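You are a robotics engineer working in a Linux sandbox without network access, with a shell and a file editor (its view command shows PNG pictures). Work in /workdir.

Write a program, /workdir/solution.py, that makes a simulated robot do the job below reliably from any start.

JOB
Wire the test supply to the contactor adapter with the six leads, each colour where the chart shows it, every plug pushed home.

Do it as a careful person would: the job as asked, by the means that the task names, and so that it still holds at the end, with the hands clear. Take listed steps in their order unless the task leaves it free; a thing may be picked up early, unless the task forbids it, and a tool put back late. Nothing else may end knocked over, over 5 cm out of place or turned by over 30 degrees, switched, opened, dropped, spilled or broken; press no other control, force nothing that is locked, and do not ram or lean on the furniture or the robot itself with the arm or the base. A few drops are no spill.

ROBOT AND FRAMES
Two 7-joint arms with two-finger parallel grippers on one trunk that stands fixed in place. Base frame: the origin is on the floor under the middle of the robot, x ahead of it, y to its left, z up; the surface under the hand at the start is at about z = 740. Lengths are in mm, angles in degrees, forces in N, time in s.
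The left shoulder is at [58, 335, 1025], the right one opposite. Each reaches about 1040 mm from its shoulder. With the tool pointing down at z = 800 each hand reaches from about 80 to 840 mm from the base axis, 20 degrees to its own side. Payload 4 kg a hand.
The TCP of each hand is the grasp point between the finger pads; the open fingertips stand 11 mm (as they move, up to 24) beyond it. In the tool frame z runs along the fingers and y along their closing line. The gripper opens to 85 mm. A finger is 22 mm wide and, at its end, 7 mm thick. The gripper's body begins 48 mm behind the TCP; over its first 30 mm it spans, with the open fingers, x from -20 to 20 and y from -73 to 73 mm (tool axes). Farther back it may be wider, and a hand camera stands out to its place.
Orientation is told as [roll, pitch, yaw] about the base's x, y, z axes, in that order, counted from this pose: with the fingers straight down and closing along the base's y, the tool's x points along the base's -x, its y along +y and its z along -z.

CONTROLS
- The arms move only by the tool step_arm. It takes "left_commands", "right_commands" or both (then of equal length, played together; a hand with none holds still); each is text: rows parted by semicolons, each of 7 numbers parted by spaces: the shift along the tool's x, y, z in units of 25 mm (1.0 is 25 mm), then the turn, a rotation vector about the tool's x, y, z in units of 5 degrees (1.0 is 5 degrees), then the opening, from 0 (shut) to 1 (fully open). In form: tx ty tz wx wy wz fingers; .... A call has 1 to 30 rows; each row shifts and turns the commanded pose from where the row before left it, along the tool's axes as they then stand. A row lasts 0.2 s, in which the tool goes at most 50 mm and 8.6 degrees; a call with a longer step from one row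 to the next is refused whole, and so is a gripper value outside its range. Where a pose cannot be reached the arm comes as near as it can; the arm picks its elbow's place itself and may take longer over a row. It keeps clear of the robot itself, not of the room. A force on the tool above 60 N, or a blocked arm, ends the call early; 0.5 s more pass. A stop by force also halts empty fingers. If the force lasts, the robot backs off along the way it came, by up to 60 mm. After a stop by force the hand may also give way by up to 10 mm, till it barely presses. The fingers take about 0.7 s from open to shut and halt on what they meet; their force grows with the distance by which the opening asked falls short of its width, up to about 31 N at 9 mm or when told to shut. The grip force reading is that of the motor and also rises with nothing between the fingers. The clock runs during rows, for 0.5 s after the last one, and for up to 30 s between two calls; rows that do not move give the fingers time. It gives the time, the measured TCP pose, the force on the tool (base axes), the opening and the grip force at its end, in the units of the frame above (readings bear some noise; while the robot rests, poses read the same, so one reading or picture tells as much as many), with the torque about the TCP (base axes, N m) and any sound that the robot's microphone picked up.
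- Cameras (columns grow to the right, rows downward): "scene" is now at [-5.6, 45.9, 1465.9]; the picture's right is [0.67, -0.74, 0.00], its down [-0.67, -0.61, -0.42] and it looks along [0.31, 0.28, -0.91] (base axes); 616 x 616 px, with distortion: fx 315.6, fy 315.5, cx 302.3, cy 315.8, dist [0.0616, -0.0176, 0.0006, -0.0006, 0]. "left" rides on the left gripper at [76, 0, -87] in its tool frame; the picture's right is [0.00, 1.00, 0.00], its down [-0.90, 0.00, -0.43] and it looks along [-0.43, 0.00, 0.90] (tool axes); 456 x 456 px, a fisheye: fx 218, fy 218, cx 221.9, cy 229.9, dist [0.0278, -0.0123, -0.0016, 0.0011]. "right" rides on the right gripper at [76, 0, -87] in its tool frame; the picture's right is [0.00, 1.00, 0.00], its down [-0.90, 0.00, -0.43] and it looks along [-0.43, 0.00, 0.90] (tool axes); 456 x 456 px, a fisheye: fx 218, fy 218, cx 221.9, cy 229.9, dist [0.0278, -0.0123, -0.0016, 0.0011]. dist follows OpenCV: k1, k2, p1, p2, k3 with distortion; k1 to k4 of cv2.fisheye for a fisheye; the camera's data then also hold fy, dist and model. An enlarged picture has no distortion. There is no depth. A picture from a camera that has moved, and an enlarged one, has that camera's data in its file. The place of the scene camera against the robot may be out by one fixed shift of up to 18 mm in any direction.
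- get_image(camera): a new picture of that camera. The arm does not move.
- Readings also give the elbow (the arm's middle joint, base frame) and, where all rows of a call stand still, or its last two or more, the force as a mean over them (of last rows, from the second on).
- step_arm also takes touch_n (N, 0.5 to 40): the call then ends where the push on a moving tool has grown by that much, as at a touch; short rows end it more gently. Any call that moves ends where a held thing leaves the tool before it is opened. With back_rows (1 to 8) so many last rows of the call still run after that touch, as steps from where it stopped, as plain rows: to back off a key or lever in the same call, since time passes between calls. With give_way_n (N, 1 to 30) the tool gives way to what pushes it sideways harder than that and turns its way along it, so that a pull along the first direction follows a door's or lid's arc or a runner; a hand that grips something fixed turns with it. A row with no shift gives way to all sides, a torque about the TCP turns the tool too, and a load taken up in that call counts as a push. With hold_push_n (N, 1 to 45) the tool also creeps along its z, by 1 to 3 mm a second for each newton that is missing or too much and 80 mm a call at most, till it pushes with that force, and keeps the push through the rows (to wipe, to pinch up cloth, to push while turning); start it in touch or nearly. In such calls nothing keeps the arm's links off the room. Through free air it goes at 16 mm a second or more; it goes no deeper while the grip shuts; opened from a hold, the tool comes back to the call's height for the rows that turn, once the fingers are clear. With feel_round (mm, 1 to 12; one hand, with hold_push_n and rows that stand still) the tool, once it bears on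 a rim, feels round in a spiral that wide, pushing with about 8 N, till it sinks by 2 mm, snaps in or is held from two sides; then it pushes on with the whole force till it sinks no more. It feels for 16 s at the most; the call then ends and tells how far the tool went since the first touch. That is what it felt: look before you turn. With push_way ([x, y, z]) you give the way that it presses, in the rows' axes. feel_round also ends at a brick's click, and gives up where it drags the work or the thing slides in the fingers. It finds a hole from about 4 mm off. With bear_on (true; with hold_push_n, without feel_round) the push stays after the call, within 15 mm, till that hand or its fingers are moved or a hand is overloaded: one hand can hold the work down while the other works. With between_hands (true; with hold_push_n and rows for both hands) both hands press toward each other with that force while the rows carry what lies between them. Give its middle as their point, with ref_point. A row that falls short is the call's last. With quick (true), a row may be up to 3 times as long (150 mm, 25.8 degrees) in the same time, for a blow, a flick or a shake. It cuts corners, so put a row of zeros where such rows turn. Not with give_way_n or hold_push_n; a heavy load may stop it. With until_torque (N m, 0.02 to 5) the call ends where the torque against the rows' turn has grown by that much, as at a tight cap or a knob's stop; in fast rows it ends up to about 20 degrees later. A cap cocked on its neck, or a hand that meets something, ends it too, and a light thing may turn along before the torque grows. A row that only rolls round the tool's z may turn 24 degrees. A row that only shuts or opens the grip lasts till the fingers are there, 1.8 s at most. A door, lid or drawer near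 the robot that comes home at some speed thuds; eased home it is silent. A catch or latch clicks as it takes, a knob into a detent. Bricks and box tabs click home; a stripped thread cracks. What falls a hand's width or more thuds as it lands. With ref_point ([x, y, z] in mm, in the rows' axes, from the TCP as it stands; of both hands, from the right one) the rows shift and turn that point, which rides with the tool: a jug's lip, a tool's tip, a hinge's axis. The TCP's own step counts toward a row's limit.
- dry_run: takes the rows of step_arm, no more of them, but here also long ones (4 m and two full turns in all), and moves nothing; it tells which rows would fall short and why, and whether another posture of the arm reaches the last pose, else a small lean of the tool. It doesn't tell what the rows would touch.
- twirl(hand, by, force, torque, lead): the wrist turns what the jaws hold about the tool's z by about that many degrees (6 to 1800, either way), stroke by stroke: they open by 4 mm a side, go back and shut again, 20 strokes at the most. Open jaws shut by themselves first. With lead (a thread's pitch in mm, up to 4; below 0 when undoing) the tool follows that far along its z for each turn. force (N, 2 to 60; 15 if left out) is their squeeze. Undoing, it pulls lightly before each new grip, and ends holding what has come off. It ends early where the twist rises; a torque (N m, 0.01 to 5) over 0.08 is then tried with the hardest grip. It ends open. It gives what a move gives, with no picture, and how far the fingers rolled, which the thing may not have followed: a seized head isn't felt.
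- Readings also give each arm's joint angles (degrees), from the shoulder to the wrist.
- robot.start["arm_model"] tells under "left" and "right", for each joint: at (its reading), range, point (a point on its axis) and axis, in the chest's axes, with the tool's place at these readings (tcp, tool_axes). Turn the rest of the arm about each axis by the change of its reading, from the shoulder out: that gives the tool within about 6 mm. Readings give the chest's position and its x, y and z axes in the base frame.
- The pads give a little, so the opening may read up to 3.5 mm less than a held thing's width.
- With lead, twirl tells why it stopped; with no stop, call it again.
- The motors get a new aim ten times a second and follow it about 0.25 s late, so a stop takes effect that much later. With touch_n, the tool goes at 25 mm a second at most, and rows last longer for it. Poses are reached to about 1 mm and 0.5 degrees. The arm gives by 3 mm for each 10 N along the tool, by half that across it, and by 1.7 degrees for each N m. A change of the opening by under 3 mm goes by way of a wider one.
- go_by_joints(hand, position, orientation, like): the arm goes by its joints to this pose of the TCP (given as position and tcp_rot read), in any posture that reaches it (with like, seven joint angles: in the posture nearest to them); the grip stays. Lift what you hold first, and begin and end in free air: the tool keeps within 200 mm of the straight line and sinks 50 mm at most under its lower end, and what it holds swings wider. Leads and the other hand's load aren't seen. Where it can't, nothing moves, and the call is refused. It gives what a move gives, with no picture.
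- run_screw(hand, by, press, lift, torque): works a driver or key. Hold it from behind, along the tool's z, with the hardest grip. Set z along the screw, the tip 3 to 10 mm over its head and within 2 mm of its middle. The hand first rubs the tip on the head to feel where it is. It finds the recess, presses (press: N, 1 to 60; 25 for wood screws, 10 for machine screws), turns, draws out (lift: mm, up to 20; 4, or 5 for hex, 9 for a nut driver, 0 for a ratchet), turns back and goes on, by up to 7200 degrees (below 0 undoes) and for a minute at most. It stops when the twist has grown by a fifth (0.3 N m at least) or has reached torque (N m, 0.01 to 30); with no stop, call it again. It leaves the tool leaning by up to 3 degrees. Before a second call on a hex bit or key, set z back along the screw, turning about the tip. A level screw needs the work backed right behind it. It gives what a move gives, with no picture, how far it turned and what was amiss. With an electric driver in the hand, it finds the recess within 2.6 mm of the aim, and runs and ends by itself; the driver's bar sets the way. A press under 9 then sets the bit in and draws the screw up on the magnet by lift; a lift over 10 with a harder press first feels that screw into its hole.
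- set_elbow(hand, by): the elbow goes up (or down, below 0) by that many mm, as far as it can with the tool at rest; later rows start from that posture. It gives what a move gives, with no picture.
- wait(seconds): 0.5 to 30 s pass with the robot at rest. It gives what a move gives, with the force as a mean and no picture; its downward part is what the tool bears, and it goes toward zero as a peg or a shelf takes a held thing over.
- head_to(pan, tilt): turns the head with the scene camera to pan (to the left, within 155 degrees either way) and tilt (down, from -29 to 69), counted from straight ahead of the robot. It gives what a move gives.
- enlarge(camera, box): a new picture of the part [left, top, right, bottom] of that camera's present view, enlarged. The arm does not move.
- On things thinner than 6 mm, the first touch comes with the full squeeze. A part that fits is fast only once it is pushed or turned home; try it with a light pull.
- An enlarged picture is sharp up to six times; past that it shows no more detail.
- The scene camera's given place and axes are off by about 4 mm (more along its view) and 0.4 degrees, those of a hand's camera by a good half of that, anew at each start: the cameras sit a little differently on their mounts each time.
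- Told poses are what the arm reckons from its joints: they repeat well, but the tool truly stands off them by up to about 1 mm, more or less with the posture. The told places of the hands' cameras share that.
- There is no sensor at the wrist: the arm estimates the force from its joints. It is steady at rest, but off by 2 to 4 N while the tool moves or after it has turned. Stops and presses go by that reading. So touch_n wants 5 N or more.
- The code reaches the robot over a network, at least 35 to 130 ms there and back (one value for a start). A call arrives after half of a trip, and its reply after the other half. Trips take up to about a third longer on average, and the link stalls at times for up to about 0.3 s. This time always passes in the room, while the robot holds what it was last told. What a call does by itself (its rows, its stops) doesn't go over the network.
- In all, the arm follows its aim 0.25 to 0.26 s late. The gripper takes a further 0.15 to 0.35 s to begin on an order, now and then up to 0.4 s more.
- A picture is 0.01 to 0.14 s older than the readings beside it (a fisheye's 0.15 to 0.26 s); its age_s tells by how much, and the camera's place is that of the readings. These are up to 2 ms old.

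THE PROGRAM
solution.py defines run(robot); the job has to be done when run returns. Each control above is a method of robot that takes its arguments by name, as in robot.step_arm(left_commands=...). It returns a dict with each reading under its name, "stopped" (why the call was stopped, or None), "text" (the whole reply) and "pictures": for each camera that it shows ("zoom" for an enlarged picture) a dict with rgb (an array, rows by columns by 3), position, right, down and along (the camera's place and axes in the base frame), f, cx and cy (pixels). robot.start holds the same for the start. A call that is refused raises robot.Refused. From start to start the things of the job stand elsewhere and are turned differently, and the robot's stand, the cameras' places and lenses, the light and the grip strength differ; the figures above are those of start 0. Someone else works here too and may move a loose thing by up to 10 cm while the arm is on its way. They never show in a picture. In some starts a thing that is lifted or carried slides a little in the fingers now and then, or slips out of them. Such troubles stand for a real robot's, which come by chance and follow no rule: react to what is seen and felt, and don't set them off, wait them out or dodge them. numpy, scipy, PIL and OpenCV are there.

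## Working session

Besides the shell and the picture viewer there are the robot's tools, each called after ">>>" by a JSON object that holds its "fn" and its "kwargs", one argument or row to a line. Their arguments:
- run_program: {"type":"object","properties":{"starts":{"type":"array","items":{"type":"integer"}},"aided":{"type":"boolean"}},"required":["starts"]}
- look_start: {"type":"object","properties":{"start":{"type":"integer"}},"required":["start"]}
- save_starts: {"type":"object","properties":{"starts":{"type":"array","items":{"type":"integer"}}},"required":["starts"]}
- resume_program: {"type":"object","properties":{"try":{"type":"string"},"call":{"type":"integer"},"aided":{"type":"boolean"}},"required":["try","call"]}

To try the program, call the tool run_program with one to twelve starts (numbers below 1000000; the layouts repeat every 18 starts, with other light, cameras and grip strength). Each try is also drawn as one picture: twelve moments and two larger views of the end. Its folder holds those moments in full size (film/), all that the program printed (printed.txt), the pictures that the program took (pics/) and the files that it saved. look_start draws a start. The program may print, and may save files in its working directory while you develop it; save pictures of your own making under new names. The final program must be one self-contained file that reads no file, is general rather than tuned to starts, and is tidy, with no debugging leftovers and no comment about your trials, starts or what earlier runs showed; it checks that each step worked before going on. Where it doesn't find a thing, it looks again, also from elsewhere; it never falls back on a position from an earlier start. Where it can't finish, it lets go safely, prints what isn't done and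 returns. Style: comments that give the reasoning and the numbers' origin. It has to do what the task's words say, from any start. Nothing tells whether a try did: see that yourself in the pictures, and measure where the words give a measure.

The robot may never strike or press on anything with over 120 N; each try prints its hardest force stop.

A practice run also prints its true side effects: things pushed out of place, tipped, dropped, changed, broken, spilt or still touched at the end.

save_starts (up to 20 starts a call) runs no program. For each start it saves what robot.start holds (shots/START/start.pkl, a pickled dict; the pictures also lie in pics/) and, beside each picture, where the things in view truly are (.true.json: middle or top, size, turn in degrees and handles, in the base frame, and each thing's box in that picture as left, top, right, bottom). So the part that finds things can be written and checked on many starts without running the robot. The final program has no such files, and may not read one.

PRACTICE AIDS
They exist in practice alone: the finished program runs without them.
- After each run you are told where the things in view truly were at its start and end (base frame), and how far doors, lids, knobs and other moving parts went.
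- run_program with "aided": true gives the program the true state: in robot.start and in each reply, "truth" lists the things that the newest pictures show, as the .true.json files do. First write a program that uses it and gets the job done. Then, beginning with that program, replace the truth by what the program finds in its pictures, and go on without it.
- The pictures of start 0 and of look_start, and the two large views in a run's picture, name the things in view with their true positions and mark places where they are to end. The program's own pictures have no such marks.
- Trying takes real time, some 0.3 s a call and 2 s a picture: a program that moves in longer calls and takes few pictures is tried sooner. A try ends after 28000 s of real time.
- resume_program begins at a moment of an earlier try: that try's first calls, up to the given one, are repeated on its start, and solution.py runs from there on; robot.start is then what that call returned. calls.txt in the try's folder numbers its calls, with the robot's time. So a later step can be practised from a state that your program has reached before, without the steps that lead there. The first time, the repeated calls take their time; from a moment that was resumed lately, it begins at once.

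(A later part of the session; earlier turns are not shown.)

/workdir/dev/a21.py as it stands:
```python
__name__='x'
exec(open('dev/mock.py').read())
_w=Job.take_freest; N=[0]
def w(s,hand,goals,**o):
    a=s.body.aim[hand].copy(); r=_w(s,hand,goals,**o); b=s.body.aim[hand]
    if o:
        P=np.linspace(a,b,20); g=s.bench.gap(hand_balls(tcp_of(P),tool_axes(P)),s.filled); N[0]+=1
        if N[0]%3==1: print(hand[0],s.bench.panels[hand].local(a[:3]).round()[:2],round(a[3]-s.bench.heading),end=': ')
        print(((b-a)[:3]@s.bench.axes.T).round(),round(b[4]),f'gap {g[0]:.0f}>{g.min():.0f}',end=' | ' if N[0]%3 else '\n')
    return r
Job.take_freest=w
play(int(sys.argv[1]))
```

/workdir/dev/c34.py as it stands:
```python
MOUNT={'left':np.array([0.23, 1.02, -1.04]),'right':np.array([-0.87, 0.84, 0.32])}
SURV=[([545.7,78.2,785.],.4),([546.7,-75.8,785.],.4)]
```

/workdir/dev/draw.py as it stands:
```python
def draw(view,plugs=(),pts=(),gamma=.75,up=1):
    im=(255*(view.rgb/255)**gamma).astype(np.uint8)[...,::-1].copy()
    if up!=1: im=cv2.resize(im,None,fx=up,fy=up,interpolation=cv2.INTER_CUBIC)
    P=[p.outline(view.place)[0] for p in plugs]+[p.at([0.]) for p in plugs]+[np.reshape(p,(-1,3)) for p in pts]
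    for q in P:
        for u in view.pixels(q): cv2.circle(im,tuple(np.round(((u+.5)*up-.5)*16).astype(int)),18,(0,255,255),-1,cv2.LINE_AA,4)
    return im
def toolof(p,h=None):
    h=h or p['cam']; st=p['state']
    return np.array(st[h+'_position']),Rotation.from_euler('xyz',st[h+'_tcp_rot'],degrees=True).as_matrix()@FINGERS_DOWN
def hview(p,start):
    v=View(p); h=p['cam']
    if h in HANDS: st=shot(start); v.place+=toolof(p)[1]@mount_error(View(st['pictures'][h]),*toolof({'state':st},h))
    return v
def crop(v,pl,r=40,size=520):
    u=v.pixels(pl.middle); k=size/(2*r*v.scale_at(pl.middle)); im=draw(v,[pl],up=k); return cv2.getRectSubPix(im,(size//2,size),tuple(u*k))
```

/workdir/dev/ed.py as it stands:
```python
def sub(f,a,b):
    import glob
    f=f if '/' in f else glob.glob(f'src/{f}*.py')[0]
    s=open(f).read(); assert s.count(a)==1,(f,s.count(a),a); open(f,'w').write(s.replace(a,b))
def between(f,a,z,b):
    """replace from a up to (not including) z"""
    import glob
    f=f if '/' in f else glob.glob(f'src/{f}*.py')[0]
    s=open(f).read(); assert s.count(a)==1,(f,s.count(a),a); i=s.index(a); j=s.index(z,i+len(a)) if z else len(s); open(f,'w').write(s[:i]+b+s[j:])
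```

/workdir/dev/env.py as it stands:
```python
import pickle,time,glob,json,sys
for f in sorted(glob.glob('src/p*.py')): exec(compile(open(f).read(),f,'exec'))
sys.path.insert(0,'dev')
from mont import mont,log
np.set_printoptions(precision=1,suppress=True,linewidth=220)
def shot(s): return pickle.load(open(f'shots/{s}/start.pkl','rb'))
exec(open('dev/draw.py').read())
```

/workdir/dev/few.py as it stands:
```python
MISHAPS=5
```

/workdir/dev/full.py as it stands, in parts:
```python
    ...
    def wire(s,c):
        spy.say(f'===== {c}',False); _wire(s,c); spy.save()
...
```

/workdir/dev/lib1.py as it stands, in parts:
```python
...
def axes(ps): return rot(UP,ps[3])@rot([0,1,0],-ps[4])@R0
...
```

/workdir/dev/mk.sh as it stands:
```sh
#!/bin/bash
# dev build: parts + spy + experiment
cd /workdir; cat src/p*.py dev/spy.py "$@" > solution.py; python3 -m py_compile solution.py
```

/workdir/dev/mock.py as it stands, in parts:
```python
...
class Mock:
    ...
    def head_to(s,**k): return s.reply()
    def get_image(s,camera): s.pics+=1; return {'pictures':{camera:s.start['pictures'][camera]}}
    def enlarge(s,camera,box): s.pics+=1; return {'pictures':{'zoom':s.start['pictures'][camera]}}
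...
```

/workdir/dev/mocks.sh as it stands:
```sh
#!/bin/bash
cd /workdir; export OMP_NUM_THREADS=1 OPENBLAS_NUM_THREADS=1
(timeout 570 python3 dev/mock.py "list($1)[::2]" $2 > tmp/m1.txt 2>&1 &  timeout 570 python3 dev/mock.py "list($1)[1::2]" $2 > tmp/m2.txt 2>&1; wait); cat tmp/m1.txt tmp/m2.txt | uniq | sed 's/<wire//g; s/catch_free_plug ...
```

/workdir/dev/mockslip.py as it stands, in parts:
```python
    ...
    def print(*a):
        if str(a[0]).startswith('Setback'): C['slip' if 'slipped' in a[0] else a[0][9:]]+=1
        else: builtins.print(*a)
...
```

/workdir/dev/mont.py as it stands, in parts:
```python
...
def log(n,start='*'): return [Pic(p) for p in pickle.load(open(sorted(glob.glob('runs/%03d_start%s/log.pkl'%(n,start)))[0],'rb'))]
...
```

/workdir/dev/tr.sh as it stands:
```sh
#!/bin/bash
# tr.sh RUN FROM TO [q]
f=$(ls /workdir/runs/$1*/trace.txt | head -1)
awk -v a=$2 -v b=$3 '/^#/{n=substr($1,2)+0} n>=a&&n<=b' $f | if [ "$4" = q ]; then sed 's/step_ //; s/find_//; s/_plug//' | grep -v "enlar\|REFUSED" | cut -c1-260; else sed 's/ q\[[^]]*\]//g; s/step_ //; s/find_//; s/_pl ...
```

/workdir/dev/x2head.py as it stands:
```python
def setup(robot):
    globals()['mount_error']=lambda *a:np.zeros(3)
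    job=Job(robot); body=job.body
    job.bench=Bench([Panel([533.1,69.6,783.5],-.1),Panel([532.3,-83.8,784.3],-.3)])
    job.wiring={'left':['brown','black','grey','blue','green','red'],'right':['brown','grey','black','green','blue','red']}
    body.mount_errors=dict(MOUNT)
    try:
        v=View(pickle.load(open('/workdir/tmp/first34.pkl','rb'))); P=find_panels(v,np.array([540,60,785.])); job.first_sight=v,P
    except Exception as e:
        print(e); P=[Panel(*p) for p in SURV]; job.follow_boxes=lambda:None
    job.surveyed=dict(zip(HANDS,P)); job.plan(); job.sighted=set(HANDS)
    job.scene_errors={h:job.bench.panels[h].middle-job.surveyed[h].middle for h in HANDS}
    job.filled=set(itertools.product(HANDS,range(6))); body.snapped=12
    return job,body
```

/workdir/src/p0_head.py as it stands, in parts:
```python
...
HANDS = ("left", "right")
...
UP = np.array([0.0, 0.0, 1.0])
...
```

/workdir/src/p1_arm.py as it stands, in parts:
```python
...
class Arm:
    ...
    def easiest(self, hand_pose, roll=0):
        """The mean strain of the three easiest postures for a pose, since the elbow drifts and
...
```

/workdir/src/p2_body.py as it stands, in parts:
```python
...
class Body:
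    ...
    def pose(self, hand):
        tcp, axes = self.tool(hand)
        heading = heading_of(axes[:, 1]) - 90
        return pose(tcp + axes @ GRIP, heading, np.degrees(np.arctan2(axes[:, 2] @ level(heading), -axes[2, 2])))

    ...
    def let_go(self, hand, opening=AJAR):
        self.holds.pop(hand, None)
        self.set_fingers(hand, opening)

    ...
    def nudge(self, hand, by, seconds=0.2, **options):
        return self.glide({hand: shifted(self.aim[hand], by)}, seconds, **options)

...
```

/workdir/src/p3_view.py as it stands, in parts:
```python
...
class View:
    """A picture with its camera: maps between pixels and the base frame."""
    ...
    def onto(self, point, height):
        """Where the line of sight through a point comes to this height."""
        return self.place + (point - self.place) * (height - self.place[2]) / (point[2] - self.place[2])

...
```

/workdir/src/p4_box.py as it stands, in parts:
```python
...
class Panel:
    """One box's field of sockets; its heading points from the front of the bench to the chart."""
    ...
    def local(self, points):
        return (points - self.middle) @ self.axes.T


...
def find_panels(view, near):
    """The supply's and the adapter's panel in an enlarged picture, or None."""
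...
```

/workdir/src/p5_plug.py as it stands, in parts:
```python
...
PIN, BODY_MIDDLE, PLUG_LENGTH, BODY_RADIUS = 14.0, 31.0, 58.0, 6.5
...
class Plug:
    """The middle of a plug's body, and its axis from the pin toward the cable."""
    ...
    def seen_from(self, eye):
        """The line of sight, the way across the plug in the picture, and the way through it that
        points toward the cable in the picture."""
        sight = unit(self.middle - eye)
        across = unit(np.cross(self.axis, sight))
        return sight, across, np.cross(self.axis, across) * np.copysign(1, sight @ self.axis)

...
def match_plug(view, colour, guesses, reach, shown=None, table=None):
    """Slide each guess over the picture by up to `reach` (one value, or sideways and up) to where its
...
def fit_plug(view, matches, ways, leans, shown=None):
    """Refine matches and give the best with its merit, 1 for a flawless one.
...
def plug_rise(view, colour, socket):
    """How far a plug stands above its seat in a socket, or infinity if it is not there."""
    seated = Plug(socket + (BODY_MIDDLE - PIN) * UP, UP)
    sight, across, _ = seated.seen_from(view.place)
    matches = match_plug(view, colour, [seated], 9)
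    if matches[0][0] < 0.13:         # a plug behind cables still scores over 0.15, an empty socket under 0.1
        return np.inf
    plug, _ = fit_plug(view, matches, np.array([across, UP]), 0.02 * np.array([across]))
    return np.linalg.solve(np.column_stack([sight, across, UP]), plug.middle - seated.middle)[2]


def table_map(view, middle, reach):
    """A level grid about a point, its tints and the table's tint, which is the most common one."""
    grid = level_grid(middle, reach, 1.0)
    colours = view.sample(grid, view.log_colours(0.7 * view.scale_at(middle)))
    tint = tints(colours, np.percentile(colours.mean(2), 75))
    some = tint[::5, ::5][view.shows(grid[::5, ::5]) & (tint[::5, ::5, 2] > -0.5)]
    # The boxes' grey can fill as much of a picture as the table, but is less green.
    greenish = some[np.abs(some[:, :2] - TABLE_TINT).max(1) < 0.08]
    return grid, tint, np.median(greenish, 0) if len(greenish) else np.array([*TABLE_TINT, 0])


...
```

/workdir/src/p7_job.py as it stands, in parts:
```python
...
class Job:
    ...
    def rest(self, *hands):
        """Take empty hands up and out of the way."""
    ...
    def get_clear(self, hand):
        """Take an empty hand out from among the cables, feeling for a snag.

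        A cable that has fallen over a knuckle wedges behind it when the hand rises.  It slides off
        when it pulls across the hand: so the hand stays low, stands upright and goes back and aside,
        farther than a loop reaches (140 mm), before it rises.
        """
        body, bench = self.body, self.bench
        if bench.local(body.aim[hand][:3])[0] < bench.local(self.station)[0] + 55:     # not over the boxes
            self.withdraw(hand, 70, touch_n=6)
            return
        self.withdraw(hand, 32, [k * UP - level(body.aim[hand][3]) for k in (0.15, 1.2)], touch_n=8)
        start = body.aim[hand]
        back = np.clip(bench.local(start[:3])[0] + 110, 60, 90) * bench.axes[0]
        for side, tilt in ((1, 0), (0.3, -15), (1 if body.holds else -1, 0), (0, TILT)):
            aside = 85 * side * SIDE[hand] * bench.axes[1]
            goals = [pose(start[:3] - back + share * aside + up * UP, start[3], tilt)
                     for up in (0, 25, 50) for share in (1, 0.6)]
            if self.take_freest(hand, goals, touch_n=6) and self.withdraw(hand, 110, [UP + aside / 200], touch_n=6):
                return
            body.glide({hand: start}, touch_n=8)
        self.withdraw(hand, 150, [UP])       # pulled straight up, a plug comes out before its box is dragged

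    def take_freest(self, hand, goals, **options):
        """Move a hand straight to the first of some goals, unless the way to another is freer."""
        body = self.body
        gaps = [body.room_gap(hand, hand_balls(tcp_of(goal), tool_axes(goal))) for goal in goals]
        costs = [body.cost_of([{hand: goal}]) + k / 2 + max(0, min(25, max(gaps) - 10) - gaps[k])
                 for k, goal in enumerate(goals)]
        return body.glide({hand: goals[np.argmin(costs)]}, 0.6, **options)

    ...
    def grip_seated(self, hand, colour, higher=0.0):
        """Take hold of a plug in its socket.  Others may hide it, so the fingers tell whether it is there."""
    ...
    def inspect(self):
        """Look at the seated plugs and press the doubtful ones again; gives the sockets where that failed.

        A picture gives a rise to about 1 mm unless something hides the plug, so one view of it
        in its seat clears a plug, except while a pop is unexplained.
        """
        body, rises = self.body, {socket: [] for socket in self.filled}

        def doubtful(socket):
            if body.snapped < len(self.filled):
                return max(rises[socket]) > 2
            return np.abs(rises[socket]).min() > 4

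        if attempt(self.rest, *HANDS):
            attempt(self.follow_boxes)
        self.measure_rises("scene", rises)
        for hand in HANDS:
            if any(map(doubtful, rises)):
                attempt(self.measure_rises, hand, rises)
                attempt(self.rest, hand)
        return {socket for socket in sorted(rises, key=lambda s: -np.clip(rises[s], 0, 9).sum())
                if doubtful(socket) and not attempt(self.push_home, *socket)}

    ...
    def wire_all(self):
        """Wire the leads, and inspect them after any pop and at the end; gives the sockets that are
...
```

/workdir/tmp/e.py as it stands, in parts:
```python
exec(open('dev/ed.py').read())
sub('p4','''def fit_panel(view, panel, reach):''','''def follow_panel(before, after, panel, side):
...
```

>>> {"fn": "resume_program", "kwargs": {
  "try": "026_start34",
  "call": 468,
  "aided": true
}}

```text
start 34: the program ran to its end; ended at 770 s after 9 calls; force stops 0; side effects: none; picture: runs/033_start34/film.png
truly, at the start (base frame, mm): red lead middle [306.0, 235.0, 743.0]; red plug middle [403.0, 286.0, 746.0], turned -74.0 degrees; red plug middle [415.0, 244.0, 746.0], turned -74.0 degrees; grey lead middle [250.0, 86.0, 744.0]; grey plug middle [324.0, 166.0, 746.0], turned -55.0 degrees; grey plug middle [352.0, 129.0, 746.0], turned -55.0 degrees; green lead middle [281.0, 79.0, 744.0]; green plug middle [391.0, 80.0, 746.0], turned -101.0 degrees; green plug middle [383.0, 36.0, 746.0], turned -100.0 degrees; brown lead middle [292.0, -78.0, 743.0]; brown plug middle [395.0, -41.0, 746.0], turned -82.0 degrees; brown plug middle [401.0, -84.0, 746.0], turned -82.0 degrees; blue lead middle [291.0, -124.0, 746.0]; blue plug middle [394.0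, -112.0, 747.0], turned 104.0 degrees; blue plug middle [391.0, -153.0, 746.0], turned 67.0 degrees; black lead middle [283.0, -212.0, 743.0]
truly, at the end (base frame, mm): red lead middle [561.0, -48.0, 862.0]; red plug middle [507.0, 26.0, 800.0], turned -101.0 degrees; red plug middle [507.0, -126.0, 800.0], turned -114.0 degrees; grey lead middle [614.0, -29.0, 863.0]; grey plug middle [557.0, 26.0, 800.0], turned -105.0 degrees; grey plug middle [557.0, -84.0, 800.0], turned -94.0 degrees; green lead middle [472.0, 33.0, 854.0]; green plug middle [507.0, -42.0, 800.0], turned -56.0 degrees; green plug middle [507.0, 68.0, 800.0], turned -134.0 degrees; brown lead middle [595.0, 46.0, 846.0]; brown plug middle [557.0, -42.0, 800.0], turned -97.0 degrees; brown plug middle [557.0, 110.0, 800.0], turned -53.0 degrees; blue lead middle [532.0, 14.0, 830.0]; blue plug middle [507.0, 110.0, 800.0], turned 132.0 degrees; blue plug middle [509.0, -83.0, 810.0], turned 96.0 degrees; black lead middle [606.0, -36.0, 854.0]
#9 12
```

```bash
cd /workdir && r=$(ls runs | tail -1); echo $r; dev/tr.sh $r 4 40; python3 dev/mont.py ${r:0:3} "'g'" 3 450
```

```text
033_start34
#4 [759.9] take_freest<g | l [468.6,67.8,825.3] [-40,0] F[0.4,0.0,-1.1] w23.5
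#6 [764.7] take_freest<g | l [417.5,152.9,828.4] [0,0] F[0.2,-1.1,1.0] w23.5
#8 [769.9] take_freest<g | l [418.6,196.8,929.4] [0,0] F[-0.5,0.7,-1.0] w23.5
>>> 12
```

View /workdir/tmp/a.png

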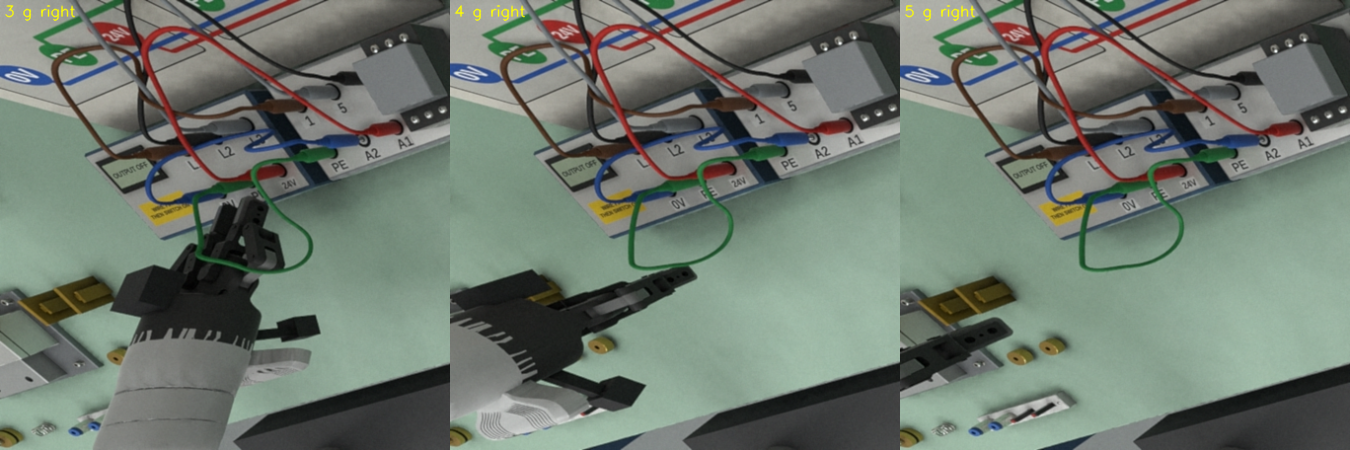

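```bash
cd /workdir && sed -i "s/return {'pictures':/return {'text':'','pictures':/" dev/mock.py; export OMP_NUM_THREADS=1; python3 dev/a21.py 16 > tmp/m1.txt & python3 dev/a21.py 0; wait; cat tmp/m1.txt
cat > dev/x3.py <<'E'
def MAIN(robot):
    job,body=setup(robot)
    print(job.wire_all(), body.snapped)
    job.grip_seated('right','red'); body.nudge('right',[-10,0,60],1.5); body.let_go('right',40); job.rest('right'); print('snapped',body.snapped)
    print(job.inspect(), body.snapped, len(job.filled))
    job.wire('red'); print(job.inspect(), body.snapped, len(job.filled))
E
dev/mk.sh dev/full.py dev/few.py dev/c34.py dev/x2head.py dev/x3.py
```

```text
r [ 25. -42.] -20: [-30.  11.   5.] 40 gap 3>3 | [-90. -51.   0.] 0 gap 8>8 | [  0. -43. 101.] 0 gap 32>32
l [25. -0.] -12: [-31.   7.   5.] 40 gap 3>3 | [-90.  85.   0.] 0 gap 8>8 | [  0.  43. 101.] 0 gap 35>35
r [25. 42.] 12: [-31.  -7.   5.] 40 gap 3>3 | [-90. -85.   0.] 0 gap 8>8 | [  0. -43. 101.] 0 gap 35>35
l [25. 42.] -12: [-31.   7.   5.] 40 gap 3>3 | [-90.  85.   0.] 0 gap 8>8 | [  0.  43. 101.] 0 gap 35>35
r [25. -0.] 0: [-32.  -0.   5.] 40 gap 3>3 | [-90. -85.   0.] 0 gap 8>8 | [  0. -43. 101.] 0 gap 38>38
l [ 25. -42.] 24: [-29. -13.   5.] 32 gap 3>3 | [-90.  85.   0.] 0 gap 8>8 | [  0.  43. 101.] 0 gap 31>31
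r [-25. -42.] -4: [-32.   2.   5.] 40 gap 3>3 | [-60. -85.   0.] 0 gap 10>10 | [  0. -43. 101.] 0 gap 56>56
l [-25. -42.] -28: [-28.  15.   5.] 40 gap 3>3 | [-60.  85.   0.] 0 gap 8>8 | [  0.  43. 101.] 0 gap 48>48
r [-25.  42.] 12: [-31.  -7.   5.] 40 gap 3>3 | [-60. -85.   0.] 0 gap 8>8 | [  0. -43. 101.] 0 gap 54>54
l [-25.  -0.] -24: [-29.  13.   5.] 40 gap 3>3 | [-60.  85.   0.] 0 gap 8>8 | [  0.  43. 101.] 0 gap 50>50
r [-25.  -0.] 0: [-32.   0.   5.] 40 gap 3>3 | [-60. -85.   0.] 0 gap 10>10 | [  0. -43. 101.] 0 gap 56>56
l [-25.  42.] -16: [-30.   9.   5.] 40 gap 3>3 | [-60.  85.   0.] 0 gap 8>8 | [  0.  43. 101.] 0 gap 53>53
0 18s cpu, sim 531, joints 12, pics 93 blac brow grey red gree blue [-113. -100.] [(-70, -70), (40, 40)] [-1, 1]
     {'room': (3.4, 'take_freest<withdraw<get_clear<rest<leave_plug<plug_in<connect<next_step<wire:grey<wire_all'), '-span': (-313.6, 'carry<take_anew<next_step<wire:black<wire_all')}
r [ 25. -42.] -24: [-29.  13.   5.] 40 gap 3>3 | [-90. -51.   0.] 0 gap 8>8 | [  0. -43. 101.] 0 gap 31>31
l [25. -0.] -12: [-31.   7.   5.] 40 gap 3>3 | [-90.  85.   0.] 0 gap 8>8 | [  0.  43. 101.] 0 gap 35>35
r [25.  0.] -4: [-32.   2.   5.] 40 gap 3>3 | [-90. -85.   0.] 0 gap 8>8 | [  0. -43. 101.] 0 gap 37>37
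l [ 25. -42.] 4: [-32.  -2.   5.] 40 gap 3>3 | [-90.  85.   0.] 0 gap 8>8 | [  0.  43. 101.] 0 gap 37>37
r [25. 42.] -4: [-32.   2.   5.] 40 gap 3>3 | [-90. -85.   0.] 0 gap 8>8 | [  0. -43. 101.] 0 gap 37>37
l [25. 42.] -8: [-31.   4.   5.] 40 gap 3>3 | [-90.  85.   0.] 0 gap 8>8 | [  0.  43. 101.] 0 gap 36>36
r [-25.  42.] 12: [-31.  -7.   5.] 40 gap 3>3 | [-60. -85.   0.] 0 gap 8>8 | [  0. -43. 101.] 0 gap 54>54
l [-25.   0.] -12: [-31.   7.   5.] 40 gap 3>3 | [-60.  85.   0.] 0 gap 8>8 | [  0.  43. 101.] 0 gap 54>54
r [-25.   0.] 8: [-31.  -4.   5.] 40 gap 3>3 | [-60. -85.   0.] 0 gap 9>9 | [  0. -43. 101.] 0 gap 55>55
l [-25.  42.] -12: [-31.   7.   5.] 40 gap 3>3 | [-60.  85.   0.] 0 gap 8>8 | [  0.  43. 101.] 0 gap 54>54
r [-25. -42.] 0: [-32.  -0.   5.] 40 gap 3>3 | [-60. -85.   0.] 0 gap 10>10 | [  0. -43. 101.] 0 gap 56>56
l [-25. -42.] 4: [-32.  -2.   5.] 40 gap 3>3 | [-60.  85.   0.] 0 gap 10>10 | [  0.  43. 101.] 0 gap 56>56
16 19s cpu, sim 561, joints 23, pics 93 blac grey brow gree blue red [-110.   -0.] [(-20, -35), (20, 20)] [1, 1]
     {'room': (3.5, 'take_freest<withdraw<get_clear<rest<leave_plug<plug_in<connect<next_step<wire:red<wire_all'), '-span': (-318.7, 'carry<take_anew<next_step<wire:grey<wire_all')}
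```

>>> {"fn": "resume_program", "kwargs": {
  "try": "026_start34",
  "call": 468,
  "aided": true
}}

```text
start 34: the program ran to its end; ended at 897 s after 54 calls; force stops 0; side effects: none; picture: runs/034_start34/film.png
truly, at the start (base frame, mm): red lead middle [306.0, 235.0, 743.0]; red plug middle [403.0, 286.0, 746.0], turned -74.0 degrees; red plug middle [415.0, 244.0, 746.0], turned -74.0 degrees; grey lead middle [250.0, 86.0, 744.0]; grey plug middle [324.0, 166.0, 746.0], turned -55.0 degrees; grey plug middle [352.0, 129.0, 746.0], turned -55.0 degrees; green lead middle [281.0, 79.0, 744.0]; green plug middle [391.0, 80.0, 746.0], turned -101.0 degrees; green plug middle [383.0, 36.0, 746.0], turned -100.0 degrees; brown lead middle [292.0, -78.0, 743.0]; brown plug middle [395.0, -41.0, 746.0], turned -82.0 degrees; brown plug middle [401.0, -84.0, 746.0], turned -82.0 degrees; blue lead middle [291.0, -124.0, 746.0]; blue plug middle [394.0, -112.0, 747.0], turned 104.0 degrees; blue plug middle [391.0, -153.0, 746.0], turned 67.0 degrees; black lead middle [283.0, -212.0, 743.0]
truly, at the end (base frame, mm): red lead middle [554.0, -61.0, 846.0]; red plug middle [507.0, 26.0, 800.0], turned -101.0 degrees; red plug middle [487.0, -100.0, 792.0], turned -152.0 degrees; grey lead middle [614.0, -29.0, 863.0]; grey plug middle [557.0, 26.0, 800.0], turned -105.0 degrees; grey plug middle [557.0, -84.0, 800.0], turned -94.0 degrees; green lead middle [472.0, 32.0, 854.0]; green plug middle [507.0, -42.0, 800.0], turned -56.0 degrees; green plug middle [507.0, 68.0, 800.0], turned -134.0 degrees; brown lead middle [595.0, 46.0, 846.0]; brown plug middle [557.0, -42.0, 800.0], turned -97.0 degrees; brown plug middle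 [557.0, 110.0, 800.0], turned -53.0 degrees; blue lead middle [530.0, 12.0, 827.0]; blue plug middle [507.0, 110.0, 800.0], turned 132.0 degrees; blue plug middle [507.0, -84.0, 800.0], turned 91.0 degrees; black lead middle [606.0, -36.0, 854.0]
#38 [] 13
#50 snapped 12
#52 set() 12 12
#54 set() 12 12
```

```bash
cd /workdir; r=$(ls runs | tail -1); echo $r; grep '!!\|>>>\|follow' runs/$r/trace.txt | sed 's/ q\[[^]]*\]//g' | cut -c1-170 | head -30; grep plug_rise runs/$r/trace.txt | awk '{printf "%s %s, ",$2,$3; if(NR%12==0)print ""}'; python3 dev/mont.py ${r:0:3} "'rises'" 4 380
```

```text
034_start34
#9 [57|777.2] enlar follow_boxes<attempt pic3
      follow_panel 1 [0. 0. 0.] 0
      follow_panel -1 [0. 0. 0.] 0
#32 [142|836.8] step_ nudge<press | r [497.4,-84.7,815.4] [-40,0] F[-2.3,-4.0,11.9] w12.2 !! heard: snap
>>> [] 13
#45 [197|874.0] step_ nudge<MAIN | r [488.3,-125.9,881.1] [-40,0] F[-0.3,0.0,0.4] w13.6 !! heard: pop
>>> snapped 12
#51 [225|894.3] enlar follow_boxes<attempt pic7
      follow_panel 1 [0. 0. 0.] 0
      follow_panel -1 [0. 0. 0.] 0
>>> set() 12 12
#53 [231|894.3] enlar follow_boxes<attempt pic9
      follow_panel 1 [0. 0. 0.] 0
      follow_panel -1 [0. 0. 0.] 0
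>>> set() 12 12
black 0.2, grey -13.0, brown 0.1, blue 11.0, brown 8.7, blue -1.0, green -0.5, grey 1.4, black 0.5, red -0.1, red -0.3, green 11.5, 
black -1.1, grey -1.1, brown -1.2, blue 9.2, brown -1.7, blue -1.9, green -1.8, grey 0.4, black 3.3, red 6.6, red -1.3, green -1.7, 
black -0.1, grey -0.6, brown 0.7, blue 11.6, brown -0.2, blue 0.5, green -0.5, grey 5.0, black 4.3, red -0.1, red -0.9, green 0.2, 
black 0.2, grey 0.2, brown 0.1, blue 0.0, brown 2.2, blue -1.0, green -0.4, grey 1.6, black 0.5, red -0.2, red -0.5, green -1.5, 
black 0.1, grey 0.2, brown 0.1, blue 0.1, brown 2.6, blue -1.0, green -0.5, grey 1.5, black 0.5, red -0.2, red -0.3, green -1.5, 
```

View /workdir/tmp/a.png

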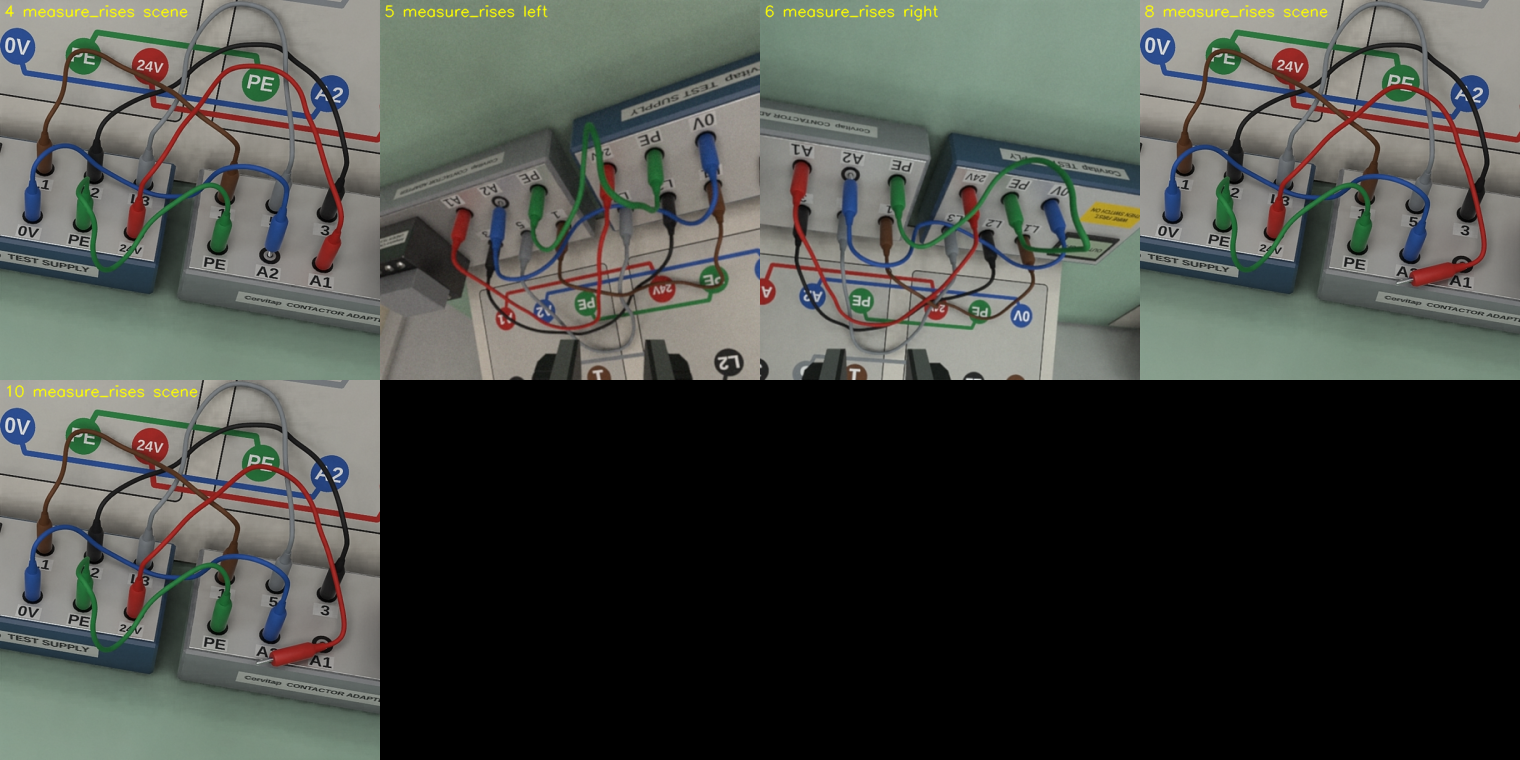

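```bash
cd /workdir && cat > dev/a22.py <<'E'
exec(open('dev/env.py').read())
W={'left':['brown','black','grey','blue','green','red'],'right':['brown','grey','black','green','blue','red']}
def pr(view,colour,socket):
    seated = Plug(socket + (BODY_MIDDLE - PIN) * UP, UP)
    sight, across, _ = seated.seen_from(view.place)
    m = match_plug(view, colour, [seated], 9)
    plug, mer = fit_plug(view, m, np.array([across, UP]), 0.02 * np.array([across]))
    r=np.linalg.solve(np.column_stack([sight, across, UP]), plug.middle - seated.middle)
    return f'{colour[:4]} {m[0][0]:.2f} {r[1]:+.0f} {r[2]:+.0f}'
L=log(34,34); P=[Panel([545.7,78.2,785.],.4),Panel([546.7,-75.8,785.],.4)]; Q=[Panel([533.1,69.6,783.5],-.1),Panel([532.3,-83.8,784.3],-.3)]
for i,PP in((4,P),(5,Q),(6,Q),(8,P)):
    v=View(L[i]); print(i,'|'.join(pr(v,c,s) for h,p in zip(HANDS,PP) for c,s in zip(W[h],p.sockets)))
for n,s in((22,2),(23,12),(25,14),(25,3),(26,19),(26,22),(26,35)):
    L=log(n,s); v0=View(L[0]); near=v0.onto(v0.place+v0.axes[:,2],785.); P=find_panels(v0,near)
    v=View([p for p in L if p['cam']=='scene'][-1]); print(n,s,'|'.join(pr(v,c,s) for h,p in zip(HANDS,P) for c,s in zip(W[h],p.sockets)))
E
python3 dev/a22.py
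```

```text
4 brow 0.34 +1 +0|blac 0.34 -0 +0|grey 0.28 -1 +1|blue 0.53 +1 -1|gree 0.42 -0 +12|red 0.46 -1 -0|brow 0.30 +0 +9|grey 0.26 +3 -13|blac 0.31 -1 +0|gree 0.54 +0 -1|blue 0.50 +1 +11|red 0.48 -1 -0
5 brow 0.32 -1 -2|blac 0.32 -1 -1|grey 0.36 -1 +0|blue 0.49 -1 -2|gree 0.54 -2 -2|red 0.30 -2 +5|brow 0.18 +0 -2|grey 0.34 +0 -1|blac 0.24 +1 +3|gree 0.51 +0 -2|blue 0.43 +3 +9|red 0.43 +0 -1
6 brow 0.27 -0 +3|blac 0.31 -1 -1|grey 0.32 -1 +4|blue 0.52 -0 -1|gree 0.50 -1 -1|red 0.38 -1 -1|brow 0.46 -0 -1|grey 0.25 -1 -2|blac 0.24 -1 +3|gree 0.54 -0 -2|blue 0.50 -0 +10|red 0.47 -1 -2
8 brow 0.34 +1 +0|blac 0.33 -0 +0|grey 0.26 -1 +2|blue 0.53 +1 -1|gree 0.43 -0 -2|red 0.46 -1 -1|brow 0.30 +0 +4|grey 0.25 -0 +0|blac 0.27 -1 +0|gree 0.53 +0 -1|blue 0.53 -1 -1|red 0.20 -7 -0
22 2 brow 0.23 +0 +0|blac 0.41 -0 -0|grey 0.31 -1 -0|blue 0.02 +8 -11|gree 0.41 -0 +1|red 0.45 -0 -1|brow 0.32 -0 -0|grey 0.31 -0 -0|blac 0.41 -1 -0|gree 0.49 +0 -0|blue 0.54 +0 -1|red 0.45 -0 -1Traceback (most recent call last):
  File "/workdir/dev/a22.py", line 15, in <module>
    v=View([p for p in L if p['cam']=='scene'][-1]); print(n,s,'|'.join(pr(v,c,s) for h,p in zip(HANDS,P) for c,s in zip(W[h],p.sockets)))
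                                                                                             ~~~^^^^^^^^^
TypeError: 'NoneType' object is not iterable
```

```bash
cd /workdir && python3 - <<'E'
exec(open('dev/ed.py').read())
between('p5','''    if matches[0][0] < 0.13:''','''def table_map(''','''    plug, _ = fit_plug(view, matches, np.array([across, UP]), 0.02 * np.array([across]))
    _, aside, rise = np.linalg.solve(np.column_stack([sight, across, UP]), plug.middle - seated.middle)
    # A plug behind cables still scores about 0.2; a cable alone can, too, but seldom right over the socket.
    return rise if matches[0][0] > 0.17 and abs(aside) < 4 else np.inf


''')
sub('p7','''            if any(map(doubtful, rises)):''','''            if body.snapped < len(self.filled) or any(map(doubtful, rises)):''')
E
cat > dev/x3.py <<'E'
def MAIN(robot):
    job,body=setup(robot); job.rest('left')
    job.grip_seated('right','red'); body.nudge('right',[-10,0,60],1.5); body.let_go('right',40); job.rest('right'); print('snapped',body.snapped)
    body.snapped-=1
    print(job.inspect(), body.snapped, len(job.filled))
    job.wire('red'); print(job.inspect(), body.snapped, len(job.filled))
E
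dev/mk.sh dev/full.py dev/few.py dev/c34.py dev/x2head.py dev/x3.py
```

```text
(no output)
```

>>> {"fn": "resume_program", "kwargs": {
  "try": "026_start34",
  "call": 468,
  "aided": true
}}

```text
start 34: the program ran to its end; ended at 1012 s after 95 calls; force stops 0; side effects: none; picture: runs/035_start34/film.png
truly, at the start (base frame, mm): red lead middle [306.0, 235.0, 743.0]; red plug middle [403.0, 286.0, 746.0], turned -74.0 degrees; red plug middle [415.0, 244.0, 746.0], turned -74.0 degrees; grey lead middle [250.0, 86.0, 744.0]; grey plug middle [324.0, 166.0, 746.0], turned -55.0 degrees; grey plug middle [352.0, 129.0, 746.0], turned -55.0 degrees; green lead middle [281.0, 79.0, 744.0]; green plug middle [391.0, 80.0, 746.0], turned -101.0 degrees; green plug middle [383.0, 36.0, 746.0], turned -100.0 degrees; brown lead middle [292.0, -78.0, 743.0]; brown plug middle [395.0, -41.0, 746.0], turned -82.0 degrees; brown plug middle [401.0, -84.0, 746.0], turned -82.0 degrees; blue lead middle [291.0, -124.0, 746.0]; blue plug middle [394.0, -112.0, 747.0], turned 104.0 degrees; blue plug middle [391.0, -153.0, 746.0], turned 67.0 degrees; black lead middle [283.0, -212.0, 743.0]
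truly, at the end (base frame, mm): red lead middle [524.0, -74.0, 827.0]; red plug middle [467.0, 7.0, 764.0], turned -58.0 degrees; red plug middle [468.0, -109.0, 758.0], turned -100.0 degrees; grey lead middle [614.0, -29.0, 863.0]; grey plug middle [557.0, 26.0, 800.0], turned -104.0 degrees; grey plug middle [557.0, -84.0, 800.0], turned -94.0 degrees; green lead middle [455.0, 19.0, 825.0]; green plug middle [507.0, -42.0, 801.0], turned -14.0 degrees; green plug middle [507.0, 68.0, 800.0], turned -136.0 degrees; brown lead middle [595.0, 46.0, 846.0]; brown plug middle [557.0, -42.0, 800.0], turned -97.0 degrees; brown plug middle [557.0, 110.0, 800.0], turned -52.0 degrees; blue lead middle [529.0, 12.0, 827.0]; blue plug middle [507.0, 110.0, 800.0], turned 132.0 degrees; blue plug middle [507.0, -84.0, 800.0], turned 96.0 degrees; black lead middle [605.0, -36.0, 854.0]
#19 snapped 11
#42 Setback: the right hand shut to 0.0 mm instead of on a plug.
#60 {('right', 5)} 11 11
#74 Setback: the lead snagged.
#87 Setback: there is no room for the hand beside the plugs.
#89 Setback: there is no room for the hand beside the plugs.
#91 Setback: there is no room for the hand beside the plugs.
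#93 Setback: there is no room for the hand beside the plugs.
#95 set() 10 10
```

```bash
cd /workdir; r=$(ls runs | tail -1); echo $r; grep '!!\|>>>' runs/$r/trace.txt | sed 's/ q\[[^]]*\]//g' | cut -c1-170 | head -30; grep plug_rise runs/$r/trace.txt | awk '{printf "%s %s, ",$2,$3; if(NR%12==0)print ""}'; python3 dev/mont.py ${r:0:3} "'rises'" 4 380
```

```text
035_start34
#14 [68|792.4] step_ nudge<MAIN | r [488.2,-126.6,881.0] [-40,-1] F[1.1,-6.5,1.0] w13.6 !! heard: pop
>>> snapped 11
>>> Setback: the right hand shut to 0.0 mm instead of on a plug.
#54 [208|907.7] step_ nudge<press | r [497.3,-85.3,814.6] [-41,8] F[-2.8,-4.4,14.1] w12.9 !! heard: snap
>>> {('right', 5)} 11 11
#68 [273|946.5] step_ nudge<pull_out | l [499.1,26.6,870.5] [-40,4] F[0.2,1.3,0.0] w13.6 !! heard: pop
#70 [286|949.4] step_ draw<pull_out | l [477.0,22.7,902.9] [-40,4] F[-0.4,-4.3,-3.4] w13.6 !! stopped in row 10 (left hand): the force on the tool changed by as much as w
#72 [299|952.7] step_ put_down<draw | l [471.7,37.1,888.8] [-36,-3] F[1.5,-2.9,-3.1] w13.6 !! stopped in row 2 (left hand): the force on the tool changed by as much as wa
#73 [317|956.6] step_ nudge<put_down | l [471.7,39.0,822.0] [-36,-3] F[-2.1,-3.1,0.8] w13.3 !! stopped in row 3 (left hand): the force on the tool changed by as much as w
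>>> Setback: the lead snagged.
#76 [345|963.0] step_ take_freest<get_clear | l [416.7,80.1,830.0] [-19,-2] F[1.5,-0.3,-0.9] w39.4 !! stopped in row 3 (left hand): the force on the tool changed by as mu
#78 [371|968.4] step_ take_freest<get_clear | l [402.4,59.9,829.0] [5,-3] F[4.0,-2.4,-1.4] w40.1 !! stopped in row 7 (left hand): the force on the tool changed by as much
#81 [416|979.7] step_ take_freest<withdraw | l [391.3,-73.7,901.9] [-1,-3] F[2.9,0.7,-2.0] w40.5 !! stopped in row 3 (left hand): the force on the tool changed by as much
>>> Setback: there is no room for the hand beside the plugs.
>>> Setback: there is no room for the hand beside the plugs.
>>> Setback: there is no room for the hand beside the plugs.
>>> Setback: there is no room for the hand beside the plugs.
>>> set() 10 10
green -1.6, red inf, brown 0.1, black 0.5, blue -1.0, grey -13.2, grey 1.4, blue 11.0, brown 8.8, red -0.2, green -0.5, black 0.2, 
green -1.9, red inf, brown -1.7, black inf, blue -2.1, grey -1.6, grey -0.1, blue 9.1, brown -2.2, red -1.5, green -2.2, black -1.2, 
green -1.4, red inf, brown -0.8, black -1.4, blue -0.9, grey -1.5, grey 3.5, blue 13.1, brown -1.6, red -1.7, green -2.0, black -1.5, 
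green -1.4, brown -0.0, black 2.0, blue -1.0, grey 0.1, grey 2.0, blue -1.0, brown 0.1, green -0.9, black 0.1, 
```

View /workdir/tmp/a.png

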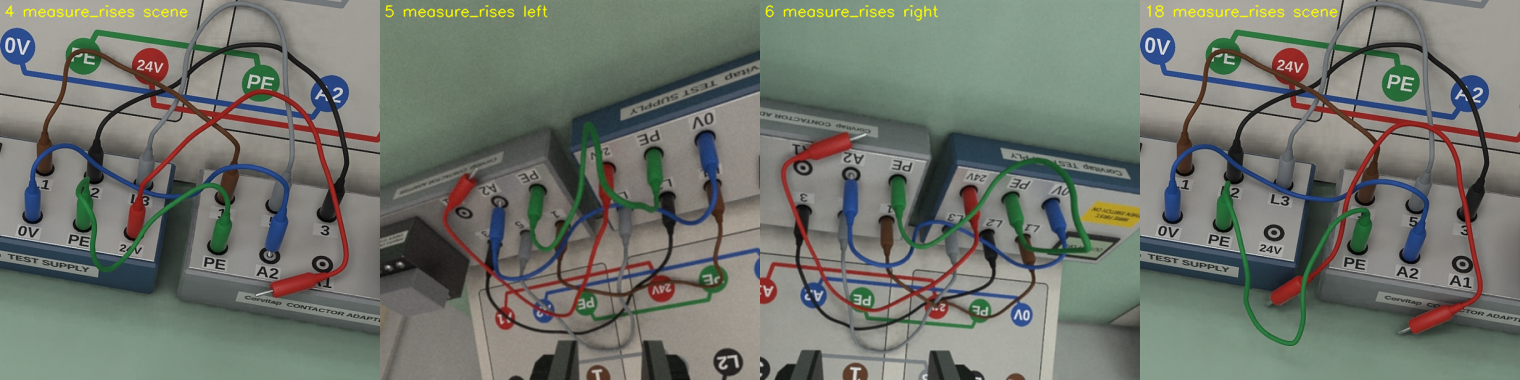

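```bash
cd /workdir && dev/mocks.sh "range(18)" 1 | grep -v "cpu, sim" | sed 's/room: (3.[0-9], take_freest[^)]*)//; s/-span: (-31[^)]*)//' | grep -v "^ *{[, ]*}$"; dev/mk.sh dev/full.py dev/few.py; cp -r src keep/src_036
```

```text
     {-strain: (-59.0, take_freest<withdraw<get_clear<rest<leave_plug<plug_in<connect<next_step:blue_all), }
     SHORT take_freest<withdraw<get_clear<rest<leave_plug<plug_in<connect<next_step:black_all
     SHORT take_freest<withdraw<get_clear<rest<leave_plug<plug_in<connect<next_step:grey_all
     {-strain: (-59.0, take_freest<withdraw<get_clear<rest<leave_plug<plug_in<connect<next_step:blue_all), , }
     SHORT take_freest<withdraw<get_clear<rest<leave_plug<plug_in<connect<next_step:black_all
     SHORT take_freest<withdraw<get_clear<rest<leave_plug<plug_in<connect<next_step:grey_all
     {-strain: (-23.8, rest<leave_plug<plug_in<connect<next_step:blue_all), }
     SHORT take_freest<withdraw<get_clear<rest<leave_plug<plug_in<connect<next_step:brown_all
     {-strain: (-59.0, take_freest<withdraw<get_clear<rest<leave_plug<plug_in<connect<next_step:brown_all), }
     SHORT take_freest<get_clear<rest<leave_plug<plug_in<connect<next_step:black_all
     SHORT take_freest<withdraw<get_clear<rest<leave_plug<plug_in<connect<next_step:black_all
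     {-strain: (-23.9, take_freest<withdraw<get_clear<rest<leave_plug<plug_in<connect<next_step:green_all), , }
     SHORT take_freest<withdraw<get_clear<rest<leave_plug<plug_in<connect<next_step:black_all
     SHORT take_freest<withdraw<get_clear<rest<leave_plug<plug_in<connect<next_step:brown_all
     {-strain: (-25.1, take_freest<withdraw<get_clear<rest<leave_plug<plug_in<connect<next_step:grey_all), }
     SHORT take_freest<get_clear<rest<leave_plug<plug_in<connect<next_step:black_all
     SHORT take_freest<withdraw<get_clear<rest<leave_plug<plug_in<connect<next_step:black_all
     {arms: (5.8, connect<next_step:grey_all), -strain: (-23.8, rest<leave_plug<plug_in<connect<next_step:green_all), , }
     SHORT take_freest<withdraw<get_clear<rest<leave_plug<plug_in<connect<next_step:brown_all
     SHORT take_freest<withdraw<get_clear<rest<leave_plug<plug_in<connect<next_step:green_all
     {-strain: (-23.9, take_freest<withdraw<get_clear<rest<leave_plug<plug_in<connect<next_step:green_all), }
     SHORT take_freest<withdraw<get_clear<rest<leave_plug<plug_in<connect<next_step:black_all
     SHORT take_freest<withdraw<get_clear<rest<leave_plug<plug_in<connect<next_step:brown_all
     {-strain: (-59.0, take_freest<withdraw<get_clear<rest<leave_plug<plug_in<connect<next_step:brown_all), }
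     SHORT take_freest<withdraw<get_clear<rest<leave_plug<plug_in<connect<next_step:black_all
     SHORT take_freest<withdraw<get_clear<rest<leave_plug<plug_in<connect<next_step:grey_all
     {-strain: (-23.9, take_freest<withdraw<get_clear<rest<leave_plug<plug_in<connect<next_step:blue_all), , -span: (-320.6, carry<take_anew<next_step:green_all)}
     {arms: (21.9, travel<cfp<next_step:red_all), }
     {arms: (24.3, travel<cfp<next_step:grey_all), }
     {-strain: (-24.3, take_freest<withdraw<get_clear<rest<leave_plug<plug_in<connect<next_step:grey_all), }
     SHORT take_freest<withdraw<get_clear<rest<leave_plug<plug_in<connect<next_step:black_all
     SHORT take_freest<withdraw<get_clear<rest<leave_plug<plug_in<connect<next_step:brown_all
     {-strain: (-24.6, rest<leave_plug<plug_in<connect<next_step:brown_all), }
     SHORT take_freest<get_clear<rest<leave_plug<plug_in<connect<next_step:black_all
     SHORT take_freest<withdraw<get_clear<rest<leave_plug<plug_in<connect<next_step:black_all
```

```bash
cd /workdir && python3 - <<'E'
exec(open('dev/ed.py').read())
sub('p7','''        back = np.clip(bench.local(start[:3])[0] + 110, 60, 90) * bench.axes[0]
''','''        front = start[:3] - np.clip(bench.local(start[:3])[0] + 110, 60, 90) * bench.axes[0]
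''')
sub('p7','''            goals = [pose(start[:3] - back + share * aside + up * UP, start[3], tilt)
                     for up in (0, 25, 50) for share in (1, 0.6)]
''','''            # As it stands up, the hand has to turn to keep its last joint off the stop.
            swing = min(range(-60, 61, 15), key=lambda s: abs(s) / 60 + body.arms[hand].easiest(
                pose(front + 1.5 * aside, start[3] + s, tilt), self.approaches.rolls[hand])[0])
            goals = [pose(front + share * aside + up * UP, start[3] + swing, tilt)
                     for up in (0, 25, 50) for share in (1, 0.6)]
''')
E
cat > dev/mq.sh <<'E'
#!/bin/bash
cd /workdir; dev/mocks.sh "$1" $2 | sed 's/ [0-9]*s cpu, sim.*//; s/room: (3.[0-9], take_freest[^)]*)//; s/-span: (-3[12][^)]*)//; s/<leave_plug<plug_in<connect<next_step//g' | grep -v "^ *{[, ]*}$" | tr '\n' '~' | sed 's/~\([0-9]\)/ \1/g; s/~/\n/g'
E
chmod +x dev/mq.sh; dev/mq.sh "range(18)" 1
```

```text
0 2
     {-strain: (-59.0, take_freest<withdraw<get_clear<rest:blue_all), }
     SHORT take_freest<withdraw<get_clear<rest:black_all
     SHORT take_freest<withdraw<get_clear<rest:grey_all 4
     {-strain: (-59.0, take_freest<withdraw<get_clear<rest:blue_all), , }
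     SHORT take_freest<withdraw<get_clear<rest:black_all
     SHORT take_freest<withdraw<get_clear<rest:grey_all 6
     {-strain: (-23.8, rest:blue_all), }
     SHORT take_freest<withdraw<get_clear<rest:brown_all 8
     {-strain: (-59.0, take_freest<withdraw<get_clear<rest:brown_all), }
     SHORT take_freest<get_clear<rest:black_all
     SHORT take_freest<withdraw<get_clear<rest:black_all 10
     {-strain: (-23.9, take_freest<withdraw<get_clear<rest:green_all), , }
     SHORT take_freest<withdraw<get_clear<rest:black_all
     SHORT take_freest<withdraw<get_clear<rest:brown_all 12
     {-strain: (-25.1, take_freest<withdraw<get_clear<rest:grey_all), }
     SHORT take_freest<get_clear<rest:black_all
     SHORT take_freest<withdraw<get_clear<rest:black_all 14 16 1
     {arms: (5.8, connect<next_step:grey_all), -strain: (-23.8, rest:green_all), , }
     SHORT take_freest<withdraw<get_clear<rest:brown_all
     SHORT take_freest<withdraw<get_clear<rest:green_all 3 5
     {-strain: (-23.9, take_freest<withdraw<get_clear<rest:green_all), }
     SHORT take_freest<withdraw<get_clear<rest:black_all
     SHORT take_freest<withdraw<get_clear<rest:brown_all 7
     {-strain: (-59.0, take_freest<withdraw<get_clear<rest:brown_all), }
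     SHORT take_freest<withdraw<get_clear<rest:black_all
     SHORT take_freest<withdraw<get_clear<rest:grey_all 9
     {-strain: (-23.9, take_freest<withdraw<get_clear<rest:blue_all), , } 11
     {arms: (21.9, travel<cfp<next_step:red_all), } 13
     {arms: (24.3, travel<cfp<next_step:grey_all), } 15
     {-strain: (-24.0, take_freest<withdraw<get_clear<rest:grey_all), }
     SHORT take_freest<withdraw<get_clear<rest:black_all
     SHORT take_freest<withdraw<get_clear<rest:brown_all 17
     {-strain: (-24.6, rest:brown_all), }
     SHORT take_freest<get_clear<rest:black_all
     SHORT take_freest<withdraw<get_clear<rest:black_all
```

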